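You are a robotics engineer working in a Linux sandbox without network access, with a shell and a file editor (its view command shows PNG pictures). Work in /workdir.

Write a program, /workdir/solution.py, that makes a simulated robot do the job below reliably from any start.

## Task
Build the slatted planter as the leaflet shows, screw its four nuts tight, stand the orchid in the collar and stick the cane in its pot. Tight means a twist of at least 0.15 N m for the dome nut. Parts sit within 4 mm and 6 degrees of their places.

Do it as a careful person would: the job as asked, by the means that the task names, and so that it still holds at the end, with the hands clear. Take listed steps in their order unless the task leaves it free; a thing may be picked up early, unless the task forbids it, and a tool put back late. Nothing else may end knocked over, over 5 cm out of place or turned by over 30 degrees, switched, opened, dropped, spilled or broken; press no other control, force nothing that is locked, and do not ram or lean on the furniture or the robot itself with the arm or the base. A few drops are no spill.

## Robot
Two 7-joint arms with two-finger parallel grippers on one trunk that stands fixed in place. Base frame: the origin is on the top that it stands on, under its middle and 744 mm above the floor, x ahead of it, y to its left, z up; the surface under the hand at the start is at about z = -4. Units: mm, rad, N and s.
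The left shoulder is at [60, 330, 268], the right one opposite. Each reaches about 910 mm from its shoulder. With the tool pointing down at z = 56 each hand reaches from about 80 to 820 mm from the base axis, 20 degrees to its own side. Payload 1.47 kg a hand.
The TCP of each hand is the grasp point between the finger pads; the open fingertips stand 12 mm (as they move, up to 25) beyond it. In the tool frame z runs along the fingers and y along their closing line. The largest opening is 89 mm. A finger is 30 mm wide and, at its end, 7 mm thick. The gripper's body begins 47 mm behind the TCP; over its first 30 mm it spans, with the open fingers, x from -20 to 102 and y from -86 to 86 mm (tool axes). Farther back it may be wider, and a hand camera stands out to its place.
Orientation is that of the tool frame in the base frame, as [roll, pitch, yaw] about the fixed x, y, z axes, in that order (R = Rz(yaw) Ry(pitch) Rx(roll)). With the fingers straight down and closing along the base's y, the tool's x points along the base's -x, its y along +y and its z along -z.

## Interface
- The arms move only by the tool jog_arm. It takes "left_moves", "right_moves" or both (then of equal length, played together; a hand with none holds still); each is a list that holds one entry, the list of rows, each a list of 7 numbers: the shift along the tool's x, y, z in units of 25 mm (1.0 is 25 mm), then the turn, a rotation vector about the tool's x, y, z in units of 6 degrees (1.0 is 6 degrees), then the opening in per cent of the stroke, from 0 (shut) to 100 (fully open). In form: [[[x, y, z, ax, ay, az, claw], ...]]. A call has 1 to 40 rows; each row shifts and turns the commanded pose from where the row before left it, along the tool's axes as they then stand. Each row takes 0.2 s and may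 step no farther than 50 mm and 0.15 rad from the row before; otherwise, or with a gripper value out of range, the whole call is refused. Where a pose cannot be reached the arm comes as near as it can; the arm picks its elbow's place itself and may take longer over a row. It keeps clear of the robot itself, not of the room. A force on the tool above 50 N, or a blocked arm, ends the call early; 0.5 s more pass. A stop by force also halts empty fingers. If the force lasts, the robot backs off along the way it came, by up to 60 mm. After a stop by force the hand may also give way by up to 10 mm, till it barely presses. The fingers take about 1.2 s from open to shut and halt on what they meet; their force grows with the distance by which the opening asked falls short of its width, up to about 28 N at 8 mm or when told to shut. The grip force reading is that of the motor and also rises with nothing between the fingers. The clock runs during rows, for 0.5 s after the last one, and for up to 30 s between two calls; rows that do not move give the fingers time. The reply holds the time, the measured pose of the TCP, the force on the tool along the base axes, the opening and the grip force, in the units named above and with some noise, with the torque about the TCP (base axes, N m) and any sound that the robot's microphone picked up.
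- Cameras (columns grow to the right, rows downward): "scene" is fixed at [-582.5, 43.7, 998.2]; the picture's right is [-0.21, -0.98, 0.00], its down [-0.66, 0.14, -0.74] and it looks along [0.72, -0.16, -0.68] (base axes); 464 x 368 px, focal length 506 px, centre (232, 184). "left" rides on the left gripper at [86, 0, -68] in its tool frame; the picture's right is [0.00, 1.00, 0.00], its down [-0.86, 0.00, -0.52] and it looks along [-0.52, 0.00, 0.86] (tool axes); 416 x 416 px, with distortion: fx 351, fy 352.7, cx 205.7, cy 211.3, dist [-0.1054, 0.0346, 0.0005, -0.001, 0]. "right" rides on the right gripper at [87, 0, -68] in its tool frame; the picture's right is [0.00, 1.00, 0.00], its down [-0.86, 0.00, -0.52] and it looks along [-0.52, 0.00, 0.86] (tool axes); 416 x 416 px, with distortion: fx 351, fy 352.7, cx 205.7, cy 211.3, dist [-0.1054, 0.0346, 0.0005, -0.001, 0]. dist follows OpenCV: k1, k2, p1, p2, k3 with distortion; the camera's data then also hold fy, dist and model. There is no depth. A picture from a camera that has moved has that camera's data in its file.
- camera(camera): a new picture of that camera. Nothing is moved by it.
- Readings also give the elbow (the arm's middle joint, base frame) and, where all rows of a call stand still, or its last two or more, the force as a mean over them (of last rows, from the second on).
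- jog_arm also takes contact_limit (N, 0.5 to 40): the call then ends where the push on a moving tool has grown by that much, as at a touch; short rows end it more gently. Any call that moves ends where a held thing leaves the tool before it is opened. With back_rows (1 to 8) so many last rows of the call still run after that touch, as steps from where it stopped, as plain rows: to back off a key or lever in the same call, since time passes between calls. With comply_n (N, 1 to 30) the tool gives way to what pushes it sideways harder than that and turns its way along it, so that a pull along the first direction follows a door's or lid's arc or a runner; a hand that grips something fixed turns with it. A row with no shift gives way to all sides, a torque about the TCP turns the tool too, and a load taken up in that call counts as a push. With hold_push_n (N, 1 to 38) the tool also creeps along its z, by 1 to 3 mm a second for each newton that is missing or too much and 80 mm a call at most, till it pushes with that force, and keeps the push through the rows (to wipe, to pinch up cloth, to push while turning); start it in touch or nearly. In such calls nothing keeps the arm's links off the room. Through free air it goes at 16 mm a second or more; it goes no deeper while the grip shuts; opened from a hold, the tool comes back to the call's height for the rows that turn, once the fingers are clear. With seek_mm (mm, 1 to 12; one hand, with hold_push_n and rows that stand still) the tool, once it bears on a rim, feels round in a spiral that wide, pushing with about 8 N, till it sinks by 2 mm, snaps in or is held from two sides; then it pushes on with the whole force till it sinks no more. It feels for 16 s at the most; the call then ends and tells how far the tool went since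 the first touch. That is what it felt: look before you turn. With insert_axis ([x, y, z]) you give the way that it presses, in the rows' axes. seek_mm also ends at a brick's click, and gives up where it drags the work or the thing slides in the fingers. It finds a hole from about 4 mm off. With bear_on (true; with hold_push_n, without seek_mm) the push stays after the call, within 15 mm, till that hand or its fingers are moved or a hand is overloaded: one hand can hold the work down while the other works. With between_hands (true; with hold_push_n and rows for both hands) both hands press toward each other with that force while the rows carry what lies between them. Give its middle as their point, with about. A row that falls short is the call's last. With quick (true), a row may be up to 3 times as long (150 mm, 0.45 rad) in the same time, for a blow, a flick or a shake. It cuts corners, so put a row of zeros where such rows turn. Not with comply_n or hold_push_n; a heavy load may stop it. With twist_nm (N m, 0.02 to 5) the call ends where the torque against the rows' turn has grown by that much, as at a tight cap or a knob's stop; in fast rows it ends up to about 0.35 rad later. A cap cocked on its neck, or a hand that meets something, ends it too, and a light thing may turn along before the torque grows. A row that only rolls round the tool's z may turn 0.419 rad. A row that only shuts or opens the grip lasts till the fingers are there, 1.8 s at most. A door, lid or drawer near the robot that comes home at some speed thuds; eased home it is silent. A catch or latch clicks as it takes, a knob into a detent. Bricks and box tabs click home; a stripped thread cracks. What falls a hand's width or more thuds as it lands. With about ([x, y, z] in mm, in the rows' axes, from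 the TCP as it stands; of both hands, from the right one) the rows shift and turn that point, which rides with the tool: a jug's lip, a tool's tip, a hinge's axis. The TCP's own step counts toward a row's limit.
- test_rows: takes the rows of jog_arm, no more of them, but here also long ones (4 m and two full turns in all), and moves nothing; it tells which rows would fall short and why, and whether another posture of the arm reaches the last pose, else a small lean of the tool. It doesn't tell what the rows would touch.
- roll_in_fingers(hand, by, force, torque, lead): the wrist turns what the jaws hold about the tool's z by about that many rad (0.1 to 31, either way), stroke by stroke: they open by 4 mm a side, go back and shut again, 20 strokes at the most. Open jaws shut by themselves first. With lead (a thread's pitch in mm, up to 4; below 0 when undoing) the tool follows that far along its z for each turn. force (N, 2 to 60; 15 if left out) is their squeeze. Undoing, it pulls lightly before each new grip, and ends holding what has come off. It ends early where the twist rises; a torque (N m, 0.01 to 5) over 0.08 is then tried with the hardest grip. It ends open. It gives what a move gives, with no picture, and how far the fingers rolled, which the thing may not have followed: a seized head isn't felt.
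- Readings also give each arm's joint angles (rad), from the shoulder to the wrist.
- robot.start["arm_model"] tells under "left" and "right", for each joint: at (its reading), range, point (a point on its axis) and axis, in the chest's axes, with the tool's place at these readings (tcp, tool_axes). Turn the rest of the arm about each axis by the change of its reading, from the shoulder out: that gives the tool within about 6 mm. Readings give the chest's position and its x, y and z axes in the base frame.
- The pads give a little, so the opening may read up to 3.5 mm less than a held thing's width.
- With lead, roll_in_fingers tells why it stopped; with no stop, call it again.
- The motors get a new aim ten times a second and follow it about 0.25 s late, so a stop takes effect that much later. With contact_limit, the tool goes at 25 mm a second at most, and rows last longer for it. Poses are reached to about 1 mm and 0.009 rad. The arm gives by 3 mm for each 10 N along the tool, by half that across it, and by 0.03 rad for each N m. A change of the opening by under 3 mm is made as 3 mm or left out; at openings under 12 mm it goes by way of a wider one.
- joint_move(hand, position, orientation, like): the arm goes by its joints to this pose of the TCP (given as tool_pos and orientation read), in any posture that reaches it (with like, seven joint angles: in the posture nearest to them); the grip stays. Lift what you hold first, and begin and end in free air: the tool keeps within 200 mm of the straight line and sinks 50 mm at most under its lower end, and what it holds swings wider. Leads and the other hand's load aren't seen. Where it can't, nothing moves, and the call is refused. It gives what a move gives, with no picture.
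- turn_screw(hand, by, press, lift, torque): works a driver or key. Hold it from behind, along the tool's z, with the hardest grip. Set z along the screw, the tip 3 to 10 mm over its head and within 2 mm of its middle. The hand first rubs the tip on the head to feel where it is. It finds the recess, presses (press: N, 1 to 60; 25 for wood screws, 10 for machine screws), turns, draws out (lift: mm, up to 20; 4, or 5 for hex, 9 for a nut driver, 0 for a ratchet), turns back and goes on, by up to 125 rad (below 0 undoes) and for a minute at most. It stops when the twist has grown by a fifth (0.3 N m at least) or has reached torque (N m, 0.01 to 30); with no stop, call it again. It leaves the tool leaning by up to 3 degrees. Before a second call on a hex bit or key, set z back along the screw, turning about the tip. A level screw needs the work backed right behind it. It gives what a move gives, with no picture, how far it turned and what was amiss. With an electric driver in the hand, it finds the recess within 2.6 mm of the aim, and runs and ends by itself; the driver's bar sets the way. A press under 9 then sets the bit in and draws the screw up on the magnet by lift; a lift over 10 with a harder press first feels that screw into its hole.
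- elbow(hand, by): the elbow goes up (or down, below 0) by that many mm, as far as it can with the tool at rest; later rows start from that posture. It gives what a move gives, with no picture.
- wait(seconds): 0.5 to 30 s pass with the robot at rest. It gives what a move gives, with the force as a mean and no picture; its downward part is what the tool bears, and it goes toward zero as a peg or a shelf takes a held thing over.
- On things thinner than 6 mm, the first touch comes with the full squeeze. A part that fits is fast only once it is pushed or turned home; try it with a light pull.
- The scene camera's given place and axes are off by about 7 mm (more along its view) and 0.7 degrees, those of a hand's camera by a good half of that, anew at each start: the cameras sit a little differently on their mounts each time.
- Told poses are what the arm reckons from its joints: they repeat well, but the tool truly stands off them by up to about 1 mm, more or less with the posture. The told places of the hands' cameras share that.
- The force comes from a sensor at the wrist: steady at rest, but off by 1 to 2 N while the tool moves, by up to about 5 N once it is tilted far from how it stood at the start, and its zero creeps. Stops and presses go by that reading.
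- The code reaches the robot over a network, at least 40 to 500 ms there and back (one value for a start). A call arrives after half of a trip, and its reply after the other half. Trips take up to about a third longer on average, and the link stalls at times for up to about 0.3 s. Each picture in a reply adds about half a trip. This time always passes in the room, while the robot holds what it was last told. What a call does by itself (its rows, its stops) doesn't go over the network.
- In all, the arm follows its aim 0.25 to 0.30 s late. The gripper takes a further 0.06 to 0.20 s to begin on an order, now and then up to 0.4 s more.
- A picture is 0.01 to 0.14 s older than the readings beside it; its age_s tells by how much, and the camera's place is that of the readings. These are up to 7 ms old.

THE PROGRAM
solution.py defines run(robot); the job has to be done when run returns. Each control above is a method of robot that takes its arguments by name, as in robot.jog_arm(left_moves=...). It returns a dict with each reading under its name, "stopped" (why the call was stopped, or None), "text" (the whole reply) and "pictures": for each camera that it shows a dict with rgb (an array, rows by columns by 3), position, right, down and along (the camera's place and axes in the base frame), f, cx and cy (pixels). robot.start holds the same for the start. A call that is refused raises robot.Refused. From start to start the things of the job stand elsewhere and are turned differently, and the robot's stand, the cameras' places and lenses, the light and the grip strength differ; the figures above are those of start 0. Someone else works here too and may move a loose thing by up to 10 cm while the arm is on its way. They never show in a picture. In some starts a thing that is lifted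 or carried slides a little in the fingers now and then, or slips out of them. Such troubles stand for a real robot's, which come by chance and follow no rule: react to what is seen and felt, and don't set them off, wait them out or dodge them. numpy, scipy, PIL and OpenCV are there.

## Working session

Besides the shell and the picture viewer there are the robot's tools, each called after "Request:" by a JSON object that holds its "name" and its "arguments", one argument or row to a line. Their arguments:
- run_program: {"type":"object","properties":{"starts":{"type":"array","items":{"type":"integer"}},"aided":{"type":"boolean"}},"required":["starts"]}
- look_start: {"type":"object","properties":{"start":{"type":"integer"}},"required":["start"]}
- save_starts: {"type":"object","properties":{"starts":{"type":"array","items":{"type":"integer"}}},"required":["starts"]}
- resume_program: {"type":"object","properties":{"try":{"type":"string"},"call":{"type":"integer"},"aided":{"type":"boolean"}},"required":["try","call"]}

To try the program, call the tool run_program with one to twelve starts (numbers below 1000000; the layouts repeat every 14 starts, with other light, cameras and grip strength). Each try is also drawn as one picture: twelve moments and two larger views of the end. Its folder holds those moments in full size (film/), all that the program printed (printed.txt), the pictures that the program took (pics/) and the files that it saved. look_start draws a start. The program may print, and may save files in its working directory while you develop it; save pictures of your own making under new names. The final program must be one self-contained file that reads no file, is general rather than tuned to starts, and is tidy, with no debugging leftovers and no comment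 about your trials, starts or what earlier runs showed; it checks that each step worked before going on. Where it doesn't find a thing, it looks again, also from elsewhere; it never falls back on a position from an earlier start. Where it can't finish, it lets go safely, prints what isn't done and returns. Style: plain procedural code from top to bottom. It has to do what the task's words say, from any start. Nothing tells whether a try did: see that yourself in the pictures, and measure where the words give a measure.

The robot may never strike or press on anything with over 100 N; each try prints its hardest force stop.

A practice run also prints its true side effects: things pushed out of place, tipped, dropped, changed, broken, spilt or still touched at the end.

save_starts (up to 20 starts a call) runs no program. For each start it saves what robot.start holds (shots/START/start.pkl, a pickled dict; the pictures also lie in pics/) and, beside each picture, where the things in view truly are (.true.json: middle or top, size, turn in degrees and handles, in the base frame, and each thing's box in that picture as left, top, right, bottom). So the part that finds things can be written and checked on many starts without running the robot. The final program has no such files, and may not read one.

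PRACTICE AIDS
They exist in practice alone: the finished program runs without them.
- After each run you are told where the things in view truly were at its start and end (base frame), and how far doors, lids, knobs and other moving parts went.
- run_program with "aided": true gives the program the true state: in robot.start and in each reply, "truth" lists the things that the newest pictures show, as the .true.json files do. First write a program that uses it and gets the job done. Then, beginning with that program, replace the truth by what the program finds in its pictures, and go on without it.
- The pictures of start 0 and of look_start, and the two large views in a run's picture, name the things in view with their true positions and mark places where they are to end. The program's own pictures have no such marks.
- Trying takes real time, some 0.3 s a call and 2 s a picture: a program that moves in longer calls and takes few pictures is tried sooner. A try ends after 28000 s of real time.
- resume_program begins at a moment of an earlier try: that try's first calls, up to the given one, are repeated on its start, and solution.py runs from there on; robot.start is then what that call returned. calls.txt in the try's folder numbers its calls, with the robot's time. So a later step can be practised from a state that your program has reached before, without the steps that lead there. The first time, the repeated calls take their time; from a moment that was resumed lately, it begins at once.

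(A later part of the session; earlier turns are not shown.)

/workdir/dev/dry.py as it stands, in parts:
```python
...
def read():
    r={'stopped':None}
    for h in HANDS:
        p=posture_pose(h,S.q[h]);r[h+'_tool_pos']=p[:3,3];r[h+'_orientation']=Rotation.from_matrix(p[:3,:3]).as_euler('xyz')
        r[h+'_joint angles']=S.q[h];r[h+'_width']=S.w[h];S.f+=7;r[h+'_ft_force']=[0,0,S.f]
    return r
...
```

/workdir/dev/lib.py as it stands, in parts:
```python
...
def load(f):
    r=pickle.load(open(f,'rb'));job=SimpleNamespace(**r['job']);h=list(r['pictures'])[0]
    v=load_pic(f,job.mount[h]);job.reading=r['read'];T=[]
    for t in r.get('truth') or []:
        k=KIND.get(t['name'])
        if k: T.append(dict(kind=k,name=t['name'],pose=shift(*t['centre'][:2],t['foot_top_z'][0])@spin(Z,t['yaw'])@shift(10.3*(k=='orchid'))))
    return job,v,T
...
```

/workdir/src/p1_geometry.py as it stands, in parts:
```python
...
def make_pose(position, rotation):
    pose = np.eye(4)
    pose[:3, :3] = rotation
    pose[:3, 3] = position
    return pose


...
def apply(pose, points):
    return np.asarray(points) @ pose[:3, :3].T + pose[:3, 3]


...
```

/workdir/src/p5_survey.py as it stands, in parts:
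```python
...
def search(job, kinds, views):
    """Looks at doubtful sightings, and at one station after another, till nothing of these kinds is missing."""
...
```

```bash
cd /workdir && cat dev/debug.py && cat dev/lib.py && cat dev/ed.py && cat dev/build.py
```

```text
# ======== DEV HOOKS ========
import pickle as _pk, time as _tm, base64 as _b64, zlib as _zl
np.set_printoptions(precision=2,suppress=True,linewidth=220)
_G={'n':0,'t0':_tm.time()}
def _sb(a,b):
    s=step_between(a,b);return np.r_[s[:3],np.degrees(s[3:])]
def _ps(p): return '(%.1f %.1f %.1f h%.1f t%.1f)'%(*p[:3,3],heading(p[:3,0]),tilt(p))
class _R:
    def __init__(s,r): s.r=r;s.start=r.start;s.Refused=r.Refused
    def __getattr__(s,k):
        def f(**kw):
            try: r=getattr(s.r,k)(**kw)
            except s.r.Refused as e: print('  REFUSED',k,{a:np.round(b,2) if a!='hand' else b for a,b in kw.items() if 'moves' not in a},e);raise
            _G['n']+=1;n=_G['n']
            h=kw.get('hand') or ('left' if 'left_moves' in kw else 'right')
            if k=='camera':
                j=_G['job'];p=r['pictures'][kw['camera']]
                _pk.dump(dict(pictures=r['pictures'],truth=r.get('truth'),read={a:b for a,b in j.reading.items() if a!='pictures'},job=_state(j)),open('v%04d.pkl'%n,'wb'));print('  #%d pic'%n)
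            elif h+'_tool_pos' in r:
                print('  #%d %.0fs %s %s'%(n,r['time_s'],k[:5],h[0]),np.array(r[h+'_tool_pos']),'F',r[h+'_ft_force'],'M',r[h+'_moment'],'q7',r[h+'_joint angles'][6],'w',r[h+'_width'],r[h+'_finger_force'],'q',np.array(r[h+'_joint angles']) if k=='joint_move' else '',{a:b for a,b in kw.items() if a not in('hand','position','orientation','like') and 'moves' not in a} or '','STOP '+r['stopped'][:130] if r['stopped'] else '',{a:b for a,b in r.items() if not a.startswith(('stopped','left_','right_','chest','left joints','right joints')) and a not in('text','stopped','time_s','truth','pictures')} or '')
            if 'truth' in r:
                _G['truth']=r['truth'];K=_G.setdefault('known',list(s.start.get('truth') or []));j=_G['job']
                for t in r['truth']:
                    c=np.array(t['centre'])
                    if j.hold and j.hold.thing['kind'] in t['name'] and h+'_tool_pos' in r and r[j.hold.hand+'_width']>4 and norm(c-r[j.hold.hand+'_tool_pos'])<(90 if 'orchid' in t['name'] else 62): continue
                    if k!='camera' and not any(u['name']==t['name'] and norm(c-u['centre'])<4 for u in K):
                        K.append(t);print('  NEWPOS',t['name'],t['centre'],t['yaw'],t['tilt'],t['size'])
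            return r
        return f
def _state(j): return {k:v for k,v in vars(j).items() if k not in('robot','reading')}
def _trace(name,show):
    f=globals()[name]
    def g(*a,**k):
        t=_tm.process_time();r=f(*a,**k);m=show(r,*a,**k)
        if m: print(' ',name,m,'[%.1fs]'%(_tm.process_time()-t))
        return r
    globals()[name]=g
_trace('fit',lambda r,v,t,*a,**k:'%s %s d%s share %.2f'%(t['kind'],_ps(r[0]),_sb(t['pose'],r[0]),r[1]))
_trace('sightings',lambda r,j,v,kind,*a,**k:kind+' '+' '.join('%.2f(%d,%d,%d)'%(t['score'],*t['pose'][:2,3],heading(t['pose'][:3,0])) for t in r[:12]))
_trace('calibrate',lambda r,j,h:'%s %s %s frame %s'%(h,j.mount[h][:3],np.degrees(j.mount[h][3:]),_ps(j.frame['pose'])))
_trace('glide',lambda r,j,h,g,*a,**k:'err %s %s'%(tool_pose(j,h)[:3,3]-g[:3,3],_sb(g,tool_pose(j,h))[3:]))
_trace('travel',lambda r,j,h,g,*a,**k:'err %s'%(tool_pose(j,h)[:3,3]-j.aim[h][:3,3]))
_trace('best_hold',lambda r,*a,**k:'%.2f %s %s pick %.2f grasp %s'%(r[0],r[1].hand,_ps(r[1].thing['pose']),r[1].cost,_ps(r[1].grasp@DOWN)) if r[1] else 'none')
_begin,_list=begin,list_steps
def begin(robot):
    j=_G['job']=_begin(_R(robot))
    if _RESUME: vars(j).update(_pk.loads(_zl.decompress(_b64.b64decode(_RESUME[0]))));_G['n']=_RESUME[2]
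    if j.frame and 'parts' not in j.frame:
        j.frame['parts']=j.built;of_kind(j,'leaflet')[0]['parts']=[('sheet',spin(Y,30))]
    return j
def list_steps():
    def wrapped(i,name,step):
        def g(j,*a):
            print('STEP',i,name,'call',_G['n'],'real %.0fs'%(_tm.time()-_G['t0']))
            if i not in _G: _G[i]=1;_pk.dump((_state(j),_G['n']),open('state%02d.pkl'%i,'wb'))
            step(j,*a)
            if _G.get('truth'): print('TRUTH',[(t['name'][-6:],t['centre'],t['yaw'],t['tilt']) for t in _G['truth'] if 'slat' not in t['name']])
            _G[i+1]=1;_pk.dump((_state(j),_G['n']),open('state%02d.pkl'%(i+1),'wb'))
        return g
    L=[(n,wrapped(i,n,s),a) for i,(n,s,a) in enumerate(_list())]
    return [x for i,x in enumerate(L) if i>=(_RESUME[1] if _RESUME else 0) and (_ONLY is None or i in _ONLY)]
_run=run
def run(robot):
    import traceback
    try: _run(robot)
    except Exception: print('CRASH',traceback.format_exc())
    print('END real %.0fs calls %d'%(_tm.time()-_G['t0'],_G['n']));print(' '*2500)
import sys,glob,pickle,time
for _f in sorted(glob.glob('/workdir/src/p*.py')): exec(compile(open(_f).read(),_f,'exec'))
np.set_printoptions(precision=2,suppress=True,linewidth=220)
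KIND={'planter frame':'frame','dark slat':'slat','pale slat':'slat','dome nut':'nut','potted orchid':'orchid','orchid cane':'holder'}
def load_survey(s,n=12):
    d=pickle.load(open(glob.glob(f'/workdir/runs/00[56]_start{s}/survey.pkl')[0],'rb'))
    job=SimpleNamespace(table=-4.,mount={h:np.zeros(6) for h in HANDS},table_colour={})
    views=[]
    for v in d['views']:
        if v['cam']=='scene': continue
        balls=np.vstack([arm_balls(h,v['q'][h],hand_balls(88.8)) for h in HANDS])
        views.append(make_view(v,v['cam'],job.mount[v['cam']],balls))
    views=views[:n]
    g=make_grid((300,0),150,6)*[1,2.2];P=np.dstack([g,0*g[...,0]-4])
    for h in HANDS:
        c=[sample(v.colour,project(v,P))[sample(v.free,project(v,P))>0] for v in views if v.hand==h]
        if c: job.table_colour[h]=np.median(np.vstack(c),0)
    T=[]
    for t in d['truth']:
        k=KIND.get(t['name'])
        if k:
            p=shift(*t['centre'][:2],t['foot_top_z'][0])@spin(Z,t['yaw'])
            if k=='orchid': p=p@shift(10.3)
            T.append(dict(kind=k,pose=p,name=t['name']))
    return job,views,T
def draw(view,things,scale=1,mask=True):
    im=view.lens['rgb'].copy()
    if mask: im[view.free==0]=im[view.free==0]//2+np.array([0,0,100],np.uint8)
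    im=cv2.resize(im,None,fx=scale,fy=scale,interpolation=cv2.INTER_CUBIC)
    for t in things:
        for pts in apply(inv(camera_pose(view))@t['pose'],corners(SOLIDS[t['kind']])):
            if pts[:,2].min()>10:
                u=np.clip((to_pixels(view,pts)+.5)*scale-.5,-1e4,1e4)
                cv2.polylines(im,[cv2.convexHull(u.round().astype(np.int32))],True,(255,0,255),1)
    return im[::-1,::-1,::-1]
def mosaic(ims,cols,out='/workdir/dev/v.png'):
    ims=list(ims)
    while len(ims)%cols: ims.append(np.zeros_like(ims[0]))
    cv2.imwrite(out,np.vstack([np.hstack(ims[i:i+cols]) for i in range(0,len(ims),cols)]))
def load_pic(f,mount):
    r=pickle.load(open(f,'rb'));h,p=list(r['pictures'].items())[0];rd=r['read']
    v=make_view(p,h,mount,np.vstack([arm_balls(k,rd[k+'_joint angles'],hand_balls(rd[k+'_width'])) for k in HANDS]))
    v.tool=make_pose(rd[h+'_tool_pos'],Rotation.from_euler('xyz',rd[h+'_orientation']).as_matrix());v.read=rd
    return v
def draw_fit(view,thing,others=(),size=500,zoom=True):
    m=match_edges(view,thing,others,2);u=project(view,apply(thing['pose'],m.points))
    lo=np.clip(u.min(0)-15,0,415);sz=(u.max(0)-lo).max()+15
    if not zoom: lo,sz=np.zeros(2),416
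    z=size/sz
    im=cv2.warpAffine(view.lens['rgb'],np.array([[z,0,-lo[0]*z],[0,z,-lo[1]*z]]),(size,size),flags=cv2.INTER_CUBIC)
    for a,b,k in zip(u,m.pixels,m.weights):
        A=tuple(((a-lo)*z).round().astype(int));B=tuple(((b-lo)*z).round().astype(int))
        cv2.line(im,A,B,(255,0,0));cv2.circle(im,A,1,(0,255,255) if k>.5 else (255,0,255),-1)
    return im[::-1,::-1,::-1]
def sb(a,b):
    s=step_between(a,b);return np.r_[s[:3],np.degrees(s[3:])]
def load(f):
    r=pickle.load(open(f,'rb'));job=SimpleNamespace(**r['job']);h=list(r['pictures'])[0]
    v=load_pic(f,job.mount[h]);job.reading=r['read'];T=[]
    for t in r.get('truth') or []:
        k=KIND.get(t['name'])
        if k: T.append(dict(kind=k,name=t['name'],pose=shift(*t['centre'][:2],t['foot_top_z'][0])@spin(Z,t['yaw'])@shift(10.3*(k=='orchid'))))
    return job,v,T
def load_sweep(run,n=12):
    if run.isdigit(): 
        job,views,T=load_survey(int(run));job.things=[];job.built=[];return job,views,T
    fs=sorted(glob.glob(f'/workdir/runs/{run}/v*.pkl'))
    st=pickle.load(open(f'/workdir/runs/{run}/state01.pkl','rb'))[0]
    job=SimpleNamespace(table=-4.,mount={h:np.zeros(6) for h in HANDS},table_colour=st['table_colour'],things=[],built=[])
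    views=[load_pic(f,np.zeros(6)) for f in fs[:n]]
    return job,views,st['things']
def sub(f,a,b,n=1):
    s=open(f).read();assert s.count(a)>=1,(f,a);open(f,'w').write(s.replace(a,b) if n==0 else s.replace(a,b,n))
def between(f,a,b,new):
    s=open(f).read();i=s.index(a);j=s.index(b,i) if b else len(s);open(f,'w').write(s[:i]+new+s[j:])
P1,P2,P3,P4,P5,P6,P7=[f'/workdir/src/{n}.py' for n in 'p1_geometry p2_seeing p3_fitting p4_moving p5_survey p6_handling p7_job'.split()]
# build.py final | dev [only=python-list] [resume=RUN:STEP] [extra=file]
import sys,glob,pickle,base64,zlib
src=''.join(open(f).read() for f in sorted(glob.glob('/workdir/src/p*.py')))
if sys.argv[1]!='final':
    o=dict(a.split('=',1) for a in sys.argv[2:]);res=None
    if 'resume' in o:
        run,step=o['resume'].split(':');st,n=pickle.load(open(f'/workdir/runs/{run}/state{int(step):02d}.pkl','rb'))
        res=(base64.b64encode(zlib.compress(pickle.dumps(st))).decode(),int(step),n);print('resume',run,'call',n)
    if 'extra' in o: src+='\n'+open(o['extra']).read()
    src+=f"\n_ONLY={o.get('only')}\n_RESUME={res!r}\n"+open('/workdir/dev/debug.py').read()
compile(src,'s','exec');open('/workdir/solution.py','w').write(src);print(len(src.splitlines()),'lines')
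```

```bash
cd /workdir && awk '/^STEP 11/,/Trouble/' runs/020_start39/printed.txt | cut -c1-220 | head -90
```

```text
STEP 11 a nut call 285 real 951s
  best_hold 2.73 right (487.0 42.0 -1.6 h0.0 t0.0) pick 1.36 grasp (0.0 0.0 27.8 h-120.0 t0.0) [0.1s]
  #286 676s joint l [559.4 382.2 343.6] F [-0.6, 0.3, 0.1] M [-0.03, -0.07, -0.04] q7 0.62 w 31.9 0.1 q [ 0.1   0.02 -0.13  1.71 -0.16  1.35  0.62]   
  #287 679s joint l [145.7 649.1 430.2] F [-0.4, 0.4, 0.0] M [-0.04, -0.06, -0.02] q7 0.063 w 31.9 0.1 q [-1.12 -0.44 -0.13  1.88 -0.06  1.7   0.06]   
  travel err [0.29 0.34 0.2 ] [0.0s]
  #288 681s jog_a r [ 145.7 -648.3  429.8] F [0.4, -0.1, -0.6] M [0.02, 0.07, -0.02] q7 0.066 w 60.0 0.1 q    
  #289 684s joint r [ 498.3 -455.7  360.1] F [0.5, 0.4, -0.6] M [-0.04, 0.08, -0.01] q7 -0.147 w 60.0 0.0 q [-0.3  -0.07  0.03  1.74 -0.    1.47 -0.15]   
  #290 687s joint r [488.1  41.4 110.1] F [0.5, 0.0, -0.5] M [0.03, 0.08, -0.01] q7 -0.297 w 60.0 0.1 q [ 0.63  0.45  0.09  1.79 -0.05  0.91 -0.3 ]   
  travel err [ 1.1  -0.6  -1.08] [0.1s]
  #291 pic
  fit nut (485.9 42.3 -1.2 h0.0 t0.0) d[-1.05  0.31  0.37 -0.   -0.   -0.  ] share 0.90 [0.1s]
  #292 690s jog_a r [487.2  42.3 111.3] F [0.5, 0.0, -0.6] M [0.02, 0.07, -0.02] q7 -0.304 w 36.0 0.0 q    
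  #293 692s jog_a r [486.3  42.4  57.2] F [0.6, -0.1, -0.4] M [0.02, 0.09, -0.03] q7 -0.293 w 36.0 0.1 q    
  glide err [0.35 0.09 0.65] [ 0.21 -0.12 -0.27] [0.0s]
  #294 695s jog_a r [485.9  42.5  26.5] F [0.4, -0.1, -0.3] M [0.02, 0.07, -0.02] q7 -0.286 w 36.0 0.1 q  {'contact_limit': 5}  
  glide err [-0.05  0.19 -0.05] [ 0.21 -0.11 -0.22] [0.0s]
  #295 697s jog_a r [485.9  42.6  26.8] F [0.6, 0.0, -0.2] M [0.02, 0.08, -0.02] q7 -0.286 w 22.8 27.7 q    
  #296 699s jog_a r [485.8  42.   71.3] F [0.2, -0.2, -0.9] M [0.04, 0.02, -0.03] q7 -0.293 w 22.8 28.2 q    
  glide err [-0.15 -0.31 -0.25] [ 0.21 -0.11 -0.22] [0.0s]
  #297 pic
  fit nut (485.9 41.8 43.8 h-0.1 t0.0) d[ 0.07  0.14  0.52 -0.    0.01  0.  ] share 1.00 [0.1s]
  #298 701s joint r [ 487.2 -120.4  184.2] F [0.4, -0.3, -0.7] M [0.04, 0.06, -0.02] q7 0.0 w 22.8 27.4 q [ 0.5   0.07 -0.04  2.09  0.    0.98  0.  ]   
  #299 703s joint r [ 426.3 -255.2  158.5] F [0.5, -0.1, -0.7] M [0.04, 0.08, -0.01] q7 0.347 w 22.8 28.3 q [ 0.21 -0.23 -0.    2.49 -0.01  0.87  0.35]   
  travel err [-0.15 -0.28 -0.12] [0.1s]
  #300 pic
  fit nut (427.4 -255.3 131.4 h-68.4 t0.4) d[ 0.16  1.22  0.41 -0.13  0.04  0.  ] share 1.00 [0.1s]
  fit frame (378.7 -191.8 -1.6 h81.7 t0.1) d[-0.3   0.29  0.02  0.07 -0.1  -0.12] share 0.89 [0.4s]
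  #301 706s jog_a r [ 424.6 -255.3  134.1] F [0.5, -0.3, -0.9] M [0.05, 0.08, -0.01] q7 0.34 w 22.8 28.1 q    
  glide err [-0.22  0.12  0.15] [0.09 0.09 0.15] [0.0s]
  #302 708s jog_a r [ 424.8 -255.4  128.7] F [0.6, -0.4, -0.4] M [0.04, 0.11, -0.03] q7 0.34 w 22.8 27.9 q  {'contact_limit': 3} STOP stopped in row 5 (right hand): the force on the tool changed by as much as was asked; 
  glide err [-0.02  0.02  0.45] [0.09 0.09 0.15] [0.0s]
  #303 710s jog_a r [ 423.7 -254.6  131.8] F [0.9, -1.1, -0.2] M [0.0, 0.02, -0.03] q7 0.337 w 22.8 27.8 q    
  glide err [-0.76  0.48  0.1 ] [-0.02  0.09 -0.37] [0.0s]
  #304 712s jog_a r [ 424.2 -255.3  128.8] F [-1.1, 0.7, 0.1] M [0.08, 0.13, -0.02] q7 0.332 w 22.8 27.8 q  {'contact_limit': 3}  
  glide err [-0.26 -0.22  0.55] [ 0.09 -0.14 -0.37] [0.0s]
  #305 714s jog_a r [ 424.7 -255.5  128.7] F [0.5, -0.2, -0.7] M [0.04, 0.09, -0.01] q7 0.333 w 22.8 27.5 q  {'contact_limit': 3} STOP stopped in row 3 (right hand): the force on the tool changed by as much as was asked;
  glide err [ 0.24 -0.42  9.79] [-0.02  0.09 -0.37] [0.0s]
  #306 716s jog_a r [ 424.3 -255.3  149.9] F [0.5, -0.3, -0.7] M [0.04, 0.08, -0.03] q7 0.333 w 22.8 27.5 q    
  glide err [-0.4   0.2  -0.05] [-0.  0.  0.] [0.0s]
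  #307 pic
  fit nut (425.7 -255.4 123.3 h-68.0 t0.0) d[ 0.24  0.07  0.49 -0.04  0.04  0.  ] share 0.84 [0.1s]
  fit frame (377.1 -191.8 -2.0 h81.6 t0.1) d[-0.29  1.59 -0.34  0.12 -0.02 -0.06] share 0.88 [0.4s]
  #308 719s jog_a r [ 422.4 -255.   133.1] F [0.4, -0.1, -0.7] M [0.02, 0.05, -0.01] q7 0.344 w 22.8 27.8 q    
  glide err [-0.56  0.31 -0.02] [-0.01 -0.07  0.09] [0.0s]
  #309 721s jog_a r [ 423.  -255.4  128.5] F [0.6, -0.4, 0.0] M [0.04, 0.07, -0.03] q7 0.342 w 22.8 27.8 q  {'contact_limit': 3} STOP stopped in row 5 (right hand): the force on the tool changed by as much as was asked; 
  glide err [ 0.04 -0.09  1.08] [-0.01  0.04  0.09] [0.0s]
  #310 722s jog_a r [ 422.7 -254.6  131.8] F [0.4, -0.4, -0.7] M [0.06, 0.06, -0.03] q7 0.344 w 22.8 27.4 q    
  glide err [0.1  0.38 0.3 ] [-0.01  0.04  0.09] [0.0s]
  #311 724s jog_a r [ 422.7 -254.8  128.5] F [0.7, -0.3, -0.2] M [0.05, 0.09, -0.01] q7 0.344 w 22.8 27.8 q  {'contact_limit': 3} STOP stopped in row 4 (right hand): the force on the tool changed by as much as was asked;
  glide err [0.1  0.18 1.08] [-0.01 -0.07  0.09] [0.0s]
  #312 726s jog_a r [ 422.6 -255.8  131.1] F [0.0, 1.3, -0.8] M [0.07, 0.08, -0.01] q7 0.339 w 22.8 28.0 q    
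  glide err [-0.43  0.22 -0.4 ] [ 0.11 -0.07  0.09] [0.0s]
  #313 727s jog_a r [ 423.1 -256.1  128.4] F [0.3, -0.2, 1.0] M [0.04, 0.04, -0.02] q7 0.34 w 22.8 28.2 q  {'contact_limit': 3}  
  glide err [ 0.07 -0.08  0.98] [-0.01  0.04  0.09] [0.0s]
  #314 729s jog_a r [ 423.  -256.1  128.4] F [0.6, -0.2, 0.3] M [0.04, 0.09, -0.02] q7 0.34 w 22.8 27.6 q  {'contact_limit': 3} STOP stopped in row 3 (right hand): the force on the tool changed by as much as was asked; t
  glide err [-0.03 -0.08 10.75] [-0.01 -0.07  0.09] [0.0s]
  #315 731s jog_a r [ 422.5 -255.4  149.3] F [0.3, -0.4, -0.8] M [0.06, 0.05, -0.02] q7 0.342 w 22.8 27.7 q    
  glide err [-0.5   0.7   0.18] [-0.    0.11 -0.  ] [0.0s]
  #316 pic
  fit nut (424.0 -255.5 123.0 h-68.5 t0.0) d[ 0.11  0.14  0.28 -0.04  0.04 -0.  ] share 0.88 [0.1s]
  fit frame (376.3 -191.8 -1.9 h81.2 t0.1) d[-0.08  0.75  0.1   0.05  0.09 -0.41] share 0.88 [0.4s]
  #317 733s jog_a r [ 420.9 -255.   133.1] F [0.7, -0.2, -0.5] M [0.05, 0.09, -0.02] q7 0.344 w 22.8 28.2 q    
  glide err [-0.67  0.56  0.16] [ 0.01 -0.01 -0.32] [0.0s]
  #318 735s jog_a r [ 421.8 -255.2  131.3] F [0.7, -0.6, -1.1] M [0.08, 0.12, -0.02] q7 0.344 w 22.3 27.9 q  {'contact_limit': 3} STOP stopped in row 5 (right hand): the force on the tool changed by as much as was asked;
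  NEWPOS dark slat [367.0, -247.0, 31.0] 171.0 0 [148.0, 18.0, 14.0]
  NEWPOS pale slat [431.0, -200.0, 73.0] -99.0 0 [148.0, 18.0, 14.0]
  NEWPOS dark slat [367.0, -247.0, 87.0] -9.0 0 [148.0, 18.0, 14.0]
  NEWPOS dark slat [367.0, -247.0, 59.0] 171.0 0 [148.0, 18.0, 14.0]
  glide err [0.23 0.36 4.06] [ 0.01  0.05 -0.2 ] [0.0s]
  #319 736s jog_a r [ 420.2 -255.9  134.6] F [0.5, -0.5, -0.8] M [0.06, 0.07, -0.01] q7 0.353 w 22.3 28.4 q    
  glide err [-1.   -0.68  0.3 ] [0.   0.11 0.31] [0.0s]
  #320 739s jog_a r [ 420.5 -255.8  128.4] F [0.8, -0.4, 0.1] M [0.07, 0.09, -0.02] q7 0.353 w 21.6 27.8 q  {'contact_limit': 3} STOP stopped in row 6 (right hand): the force on the tool changed by as much as was asked; 
  glide err [-0.7  -0.58  1.16] [0.12 0.11 0.31] [0.0s]
  #321 740s jog_a r [ 422.2 -255.5  132.3] F [0.5, -0.4, -0.2] M [0.05, 0.06, -0.02] q7 0.353 w 21.1 27.9 q    
  glide err [0.57 0.76 0.9 ] [-0.41  0.05 -0.2 ] [0.0s]
  #322 742s jog_a r [ 422.  -255.7  128.6] F [0.2, -0.5, 0.0] M [0.07, 0.05, -0.01] q7 0.351 w 21.1 28.2 q  {'contact_limit': 3} STOP stopped in row 4 (right hand): the force on the tool changed by as much as was asked; 
  glide err [0.37 0.56 1.36] [-0.41 -0.12 -0.2 ] [0.0s]
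  #323 743s jog_a r [ 421.7 -255.1  131.4] F [0.4, -1.3, -0.2] M [-0.05, 0.07, -0.02] q7 0.346 w 21.1 27.8 q    
  glide err [-0.39 -0.23 -0.2 ] [ 0.12 -0.01 -0.03] [0.0s]
  #324 746s jog_a r [ 422.4 -254.5  128.4] F [0.7, -0.3, 0.0] M [0.03, 0.1, -0.02] q7 0.346 w 21.1 27.8 q  {'contact_limit': 3} STOP stopped in row 4 (right hand): the force on the tool changed by as much as was asked; t
  glide err [0.31 0.37 1.16] [ 0.23 -0.29  0.31] [0.0s]
  #325 747s jog_a r [ 420.4 -256.   131.6] F [1.3, -0.6, -0.3] M [0.04, 0.08, -0.01] q7 0.344 w 21.1 28.1 q    
  glide err [-0.18 -0.27  0.2 ] [ 0.01  0.16 -0.2 ] [0.0s]
  #326 749s jog_a r [ 419.8 -256.6  128.5] F [0.6, -0.3, 0.2] M [0.05, 0.1, -0.02] q7 0.34 w 21.1 28.5 q  {'contact_limit': 3} STOP stopped in row 4 (right hand): the force on the tool changed by as much as was asked; th
  glide err [-0.78 -0.87  1.26] [ 0.12  0.05 -0.2 ] [0.0s]
  #327 750s jog_a r [ 422.6 -256.   131.4] F [-0.4, -0.8, -0.7] M [0.04, 0.12, -0.02] q7 0.342 w 21.1 27.7 q    
  glide err [ 0.09  0.16 -0.1 ] [ 0.01  0.05 -0.2 ] [0.0s]
  #328 752s jog_a r [ 422.9 -255.8  128.4] F [0.4, -0.3, 0.2] M [0.05, 0.08, -0.01] q7 0.342 w 21.1 27.6 q  {'contact_limit': 3} STOP stopped in row 4 (right hand): the force on the tool changed by as much as was asked; 
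  glide err [0.39 0.36 1.16] [ 0.12  0.05 -0.2 ] [0.0s]
  #329 754s jog_a r [ 421.5 -255.   131.8] F [1.3, -1.2, -0.4] M [0.02, 0.06, -0.02] q7 0.354 w 21.1 28.2 q    
```

```bash
cd /workdir/dev && cat > t40.py <<'E'
from lib import *
import re
for s in (26,27,29,32,35,36,37,39):
    d=f'/workdir/runs/020_start{s}'
    L=open(d+'/printed.txt').read().splitlines()
    print('==',s)
    for i,l in enumerate(L):
        if l.startswith('STEP') and 'nut' in l: print(l[:22])
        if l.startswith('Trouble') and 'nut' in l: print('   ',l[20:70])
        m=re.match(r'  #(\d+) pic',l)
        if m:
            r=pickle.load(open(d+'/v%04d.pkl'%int(m[1]),'rb'));j=r['job'];h=j['hold']
            if h and h.thing['kind']=='nut' and L[i+1].startswith('  fit nut'):
                rd=r['read'];T=make_pose(rd[h.hand+'_tool_pos'],Rotation.from_euler('xyz',rd[h.hand+'_orientation']).as_matrix())
                k=i+1
                while L[k+1].startswith('  fit nut'):k+=1
                p=np.array(re.search(r'\((\S+) (\S+) (\S+)',L[k]).groups(),float)
                n=0
                for q in L[k+1:]:
                    if ' pic' in q or 'joint' in q: break
                    n+='contact_limit' in q
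                fr=L[k+1][12:48] if 'fit frame' in L[k+1] else ''
                if fr or True: print('    #%s %s'%(m[1],h.hand[0]),apply(inv(T),p),L[k].split('share')[1][:5],'w',rd[h.hand+'_width'],fr,'tab %.1f'%j['table'] if fr else '',n or '')
E
python3 t40.py | head -120
```

```text
== 26
STEP 11 a nut call 264
    #275 l [-0.17  0.65 28.9 ]  0.91 w 21.1   
    #278 l [-0.66  0.47 29.3 ]  1.00 w 21.1 (290.1 -82.2 -1.0 h157.8 t0.1) d[-0. tab -1.8 3
    #284 l [-0.41  0.37 29.3 ]  1.00 w 21.1 (290.1 -82.1 -1.2 h157.7 t0.1) d[ 0. tab -1.8 3
STEP 12 a nut call 333
    #345 r [-0.7  0.2 28.7]  0.80 w 22.7   
    #348 r [-0.77 -0.37 28.4 ]  0.92 w 22.7 (288.3 -81.8 -1.8 h157.2 t0.1) d[ 0. tab -1.8 4
STEP 13 a nut call 406
    #420 l [-0.25  0.39 29.3 ]  1.00 w 21.1   
    #423 l [-0.63  0.07 29.1 ]  0.95 w 21.1 (288.7 -82.3 -2.1 h156.5 t0.1) d[-0. tab -1.8 7
    #439 l [-0.3   0.42 28.9 ]  0.91 w 21.1 (288.1 -82.5 -2.0 h157.0 t0.2) d[ 0. tab -1.8 3
STEP 14 a nut call 493
    #504 l [-1.46  0.14 28.1 ]  1.00 w 21.6   
    #507 l [-1.27 -0.08 26.61]  0.86 w 21.6 (288.1 -82.1 -1.7 h157.3 t0.0) d[ 0. tab -1.8 3
    #514 l [ 6.07 -3.46 32.85]  0.53 w 21.1   
    the nut does not show in the fingers
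STEP 14 a nut call 542
    #553 l [-0.93  0.72 27.4 ]  0.79 w 22.7   
    #556 l [ 0.25  0.1  26.7 ]  1.00 w 22.7 (286.4 -82.8 -1.6 h157.5 t0.0) d[-0. tab -1.8 2
== 27
STEP 11 a nut call 286
    #298 r [ 0.55 -0.08 27.2 ]  0.92 w 22.9   
    #301 r [ 1.24 -0.58 26.8 ]  0.81 w 22.9 (352.2 246.2 -4.3 h88.2 t0.1) d[-0.1 tab -4.4 4
    #310 r [ 0.91 -0.14 26.5 ]  0.83 w 22.9 (351.7 244.9 -4.6 h87.5 t0.1) d[-1.2 tab -4.4 3
    #316 r [ 1.07  0.31 26.4 ]  0.79 w 22.9 (353.3 245.0 -4.6 h88.5 t0.1) d[ 0.1 tab -4.4 4
    the nut does not go into its place
STEP 11 a nut call 355
    #365 r [-1.1  -0.15 28.8 ]  0.96 w 22.9   
    #368 r [-0.56 -0.09 27.3 ]  0.86 w 22.9 (352.2 246.5 -4.4 h88.6 t0.2) d[ 0.2 tab -4.4 2
    #373 r [ 0.14 -0.41 26.8 ]  0.86 w 22.9 (353.8 245.9 -4.4 h89.1 t0.1) d[-0.5 tab -4.4 2
    #378 r [-0.97 -3.5  29.66]  0.36 w 22.3   
    the nut does not show in the fingers
    stopped (right hand): the force on the tool passed
STEP 11 a nut call 463
    #472 l [-1.    0.14 29.1 ]  0.85 w 22.3   
    #491 r [ 0.17  0.14 27.4 ]  0.88 w 22.9   
    #494 r [-0.29  0.34 28.5 ]  1.00 w 22.9 (345.8 248.0 -3.5 h90.8 t0.0) d[ 2.  tab -4.4 
    the frame is not where it was seen
== 29
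STEP 11 a nut call 269
    #281 r [-0.14 -0.06 28.3 ]  0.88 w 22.0   
    #284 r [-0.19  0.72 27.7 ]  0.74 w 22.0 (360.2 -210.3 -5.5 h60.4 t0.1) d[ 0. tab -5.3 3
    the nut does not show in its place
STEP 11 a nut call 464
    stopped in row 6 (right hand): the held thing left
STEP 11 a nut call 569
    #580 r [ 0.16 -0.37 28.6 ]  0.96 w 22.8   
    #583 r [-0.27  0.2  28.7 ]  0.96 w 22.4 (444.3 -240.5 -4.8 h-8.9 t0.1) d[1.1 tab -5.3 7
    #599 r [-0.3   0.06 28.4 ]  0.92 w 22.4 (444.1 -240.3 -4.7 h-8.9 t0.1) d[-0. tab -5.3 7
    #615 r [ 5.36  1.18 33.32]  0.52 w 21.2 (444.2 -240.3 -4.6 h-8.9 t0.1) d[0.0 tab -5.3 7
    the nut does not go into its place
STEP 11 a nut call 730
    #742 r [-0.66  0.03 29.5 ]  0.92 w 22.8   
    #745 r [-0.82 -0.11 29.5 ]  0.85 w 22.8 (444.2 -240.4 -4.7 h-8.8 t0.1) d[0.3 tab -5.3 7
    #761 r [-0.97  0.12 29.5 ]  0.80 w 22.8 (444.2 -240.3 -4.8 h-8.9 t0.1) d[-0. tab -5.3 7
    #777 r [-1.   -0.16 29.1 ]  0.82 w 22.4 (444.2 -240.3 -4.9 h-8.8 t0.1) d[-0. tab -5.3 7
    the nut does not go into its place
== 32
STEP 11 a nut call 311
    #320 r [-0.65 -0.13 28.9 ]  0.92 w 22.9   
    #323 r [-0.43  0.83 27.5 ]  0.96 w 22.9 (545.7 -59.0 -1.0 h114.9 t0.2) d[ 0. tab -0.9 2
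STEP 12 a nut call 380
    #392 r [-0.58 -0.15 28.  ]  0.89 w 22.9   
    #395 r [-0.58 -0.34 28.  ]  0.96 w 22.9 (545.9 -61.0 -0.6 h114.7 t0.1) d[ 0. tab -0.9 2
    the arm fell short
STEP 12 a nut call 466
STEP 13 a nut call 491
    #502 l [-0.6   0.42 28.5 ]  0.95 w 21.3   
    #505 l [-1.12 -0.91 27.8 ]  0.72 w 21.3 (547.3 -61.7 -0.2 h112.9 t0.1) d[ 0. tab -0.9 7
    #521 l [ 0.01  0.02 27.2 ]  0.91 w 21.3 (547.1 -61.7 -0.6 h112.9 t0.1) d[ 0. tab -0.9 2
STEP 14 a nut call 580
    #591 r [-12.71   0.09  28.58]  0.94 w 22.4   
    #607 l [-1.18  0.25 28.  ]  0.96 w 21.3   
    #610 l [-1.15  0.13 28.1 ]  1.00 w 21.3 (547.2 -60.3 -0.9 h112.0 t0.1) d[-1. tab -0.9 3
== 35
STEP 11 a nut call 332
    #341 r [ 0.36  0.03 27.  ]  1.00 w 22.4   
    #343 r [ 0.01  0.26 27.5 ]  1.00 w 21.1 (335.5 -198.7 -8.3 h-0.9 t0.1) d[-0. tab -9.0 2
STEP 12 a nut call 401
    #412 l [-0.15  0.04 27.  ]  0.96 w 22.0   
    #414 l [-0.54  0.03 27.4 ]  1.00 w 22.0 (334.7 -200.0 -8.3 h-1.7 t0.0) d[-0. tab -9.0 2
STEP 13 a nut call 466
    #478 r [-0.47  0.34 27.8 ]  1.00 w 22.0   
    #481 r [-0.59  0.27 28.2 ]  0.96 w 22.0 (335.5 -200.0 -8.5 h-1.5 t0.1) d[ 0. tab -9.0 2
STEP 14 a nut call 536
    #549 l [ 0.23  0.39 27.1 ]  1.00 w 21.1   
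    #552 l [ 0.19 -0.46 28.  ]  0.91 w 21.1 (335.9 -200.3 -8.6 h-2.0 t0.1) d[-0. tab -9.0 2
== 36
STEP 11 a nut call 286
    #295 r [-0.51  0.29 28.6 ]  0.91 w 21.3   
    #298 r [-0.37  0.7  27.  ]  0.96 w 21.3 (468.7 -45.4 -10.4 h157.5 t0.2) d[ 0 tab -10.2 2
    #303 r [ 0.4  0.4 26.9]  1.00 w 21.3 (468.6 -44.8 -10.3 h157.4 t0.0) d[ 0 tab -10.2 2
    #308 r [ 0.89  0.2  26.7 ]  1.00 w 21.3 (469.5 -44.0 -10.1 h157.4 t0.1) d[-0 tab -10.2 2
    the nut does not go into its place
STEP 11 a nut call 342
    #353 r [-0.12  0.23 27.5 ]  1.00 w 22.7   
    #356 r [ 0.39  0.07 26.9 ]  1.00 w 22.7 (469.8 -44.6 -10.7 h157.0 t0.1) d[-0 tab -10.2 3
    #363 r [ 1.05  0.47 26.8 ]  1.00 w 21.3 (469.3 -44.6 -10.6 h156.9 t0.2) d[ 0 tab -10.2 4
    #372 r [ 5.51  3.77 34.35]  0.52 w 21.3   
    the nut does not show in the fingers
STEP 11 a nut call 401
    #412 r [-0.55  0.74 28.3 ]  0.96 w 21.3   
    #415 r [-0.06  0.39 27.1 ]  1.00 w 21.3 (468.6 -46.0 -10.6 h156.6 t0.1) d[-0 tab -10.2 2
    #420 r [ 0.51  0.44 27.2 ]  0.92 w 21.3 (469.0 -45.6 -10.9 h156.4 t0.2) d[-0 tab -10.2 4
    #429 r [ 0.91  0.34 27.  ]  1.00 w 21.3 (468.8 -46.3 -10.7 h156.1 t0.2) d[-0 tab -10.2 6
    the nut does not go into its place
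STEP 11 a nut call 474
    #485 r [-0.89  0.4  28.7 ]  0.96 w 22.7   
    #488 r [-0.55  0.38 27.4 ]  1.00 w 22.7 (467.3 -47.3 -10.4 h156.0 t0.1) d[-0 tab -10.2 2
    #493 r [ 0.34  0.18 27.4 ]  0.88 w 22.7 (467.3 -46.6 -10.7 h156.6 t0.2) d[ 0 tab -10.2 2
    #498 r [ 0.93  0.04 27.3 ]  0.94 w 21.3 (467.3 -46.9 -10.3 h156.2 t0.2) d[-0 tab -10.2 4
    the nut does not go into its place
== 37
STEP 11 a nut call 337
    #347 r [ 1.9   3.69 28.79]  0.58 w 21.2   
    #350 r [ 1.28  3.66 27.1 ]  0.71 w 21.2 (415.3 -92.6 -3.6 h177.3 t0.1) d[-0. tab -3.6 7
    #366 r [ 1.96  4.11 29.13]  0.57 w 21.2 (415.1 -92.6 -3.5 h177.3 t0.1) d[ 0. tab -3.6 3
    #372 r [ 2.78  4.68 29.05]  0.55 w 21.2   
    the nut does not show in the fingersException ignored on flushing sys.stdout:
BrokenPipeError: [Errno 32] Broken pipe
```

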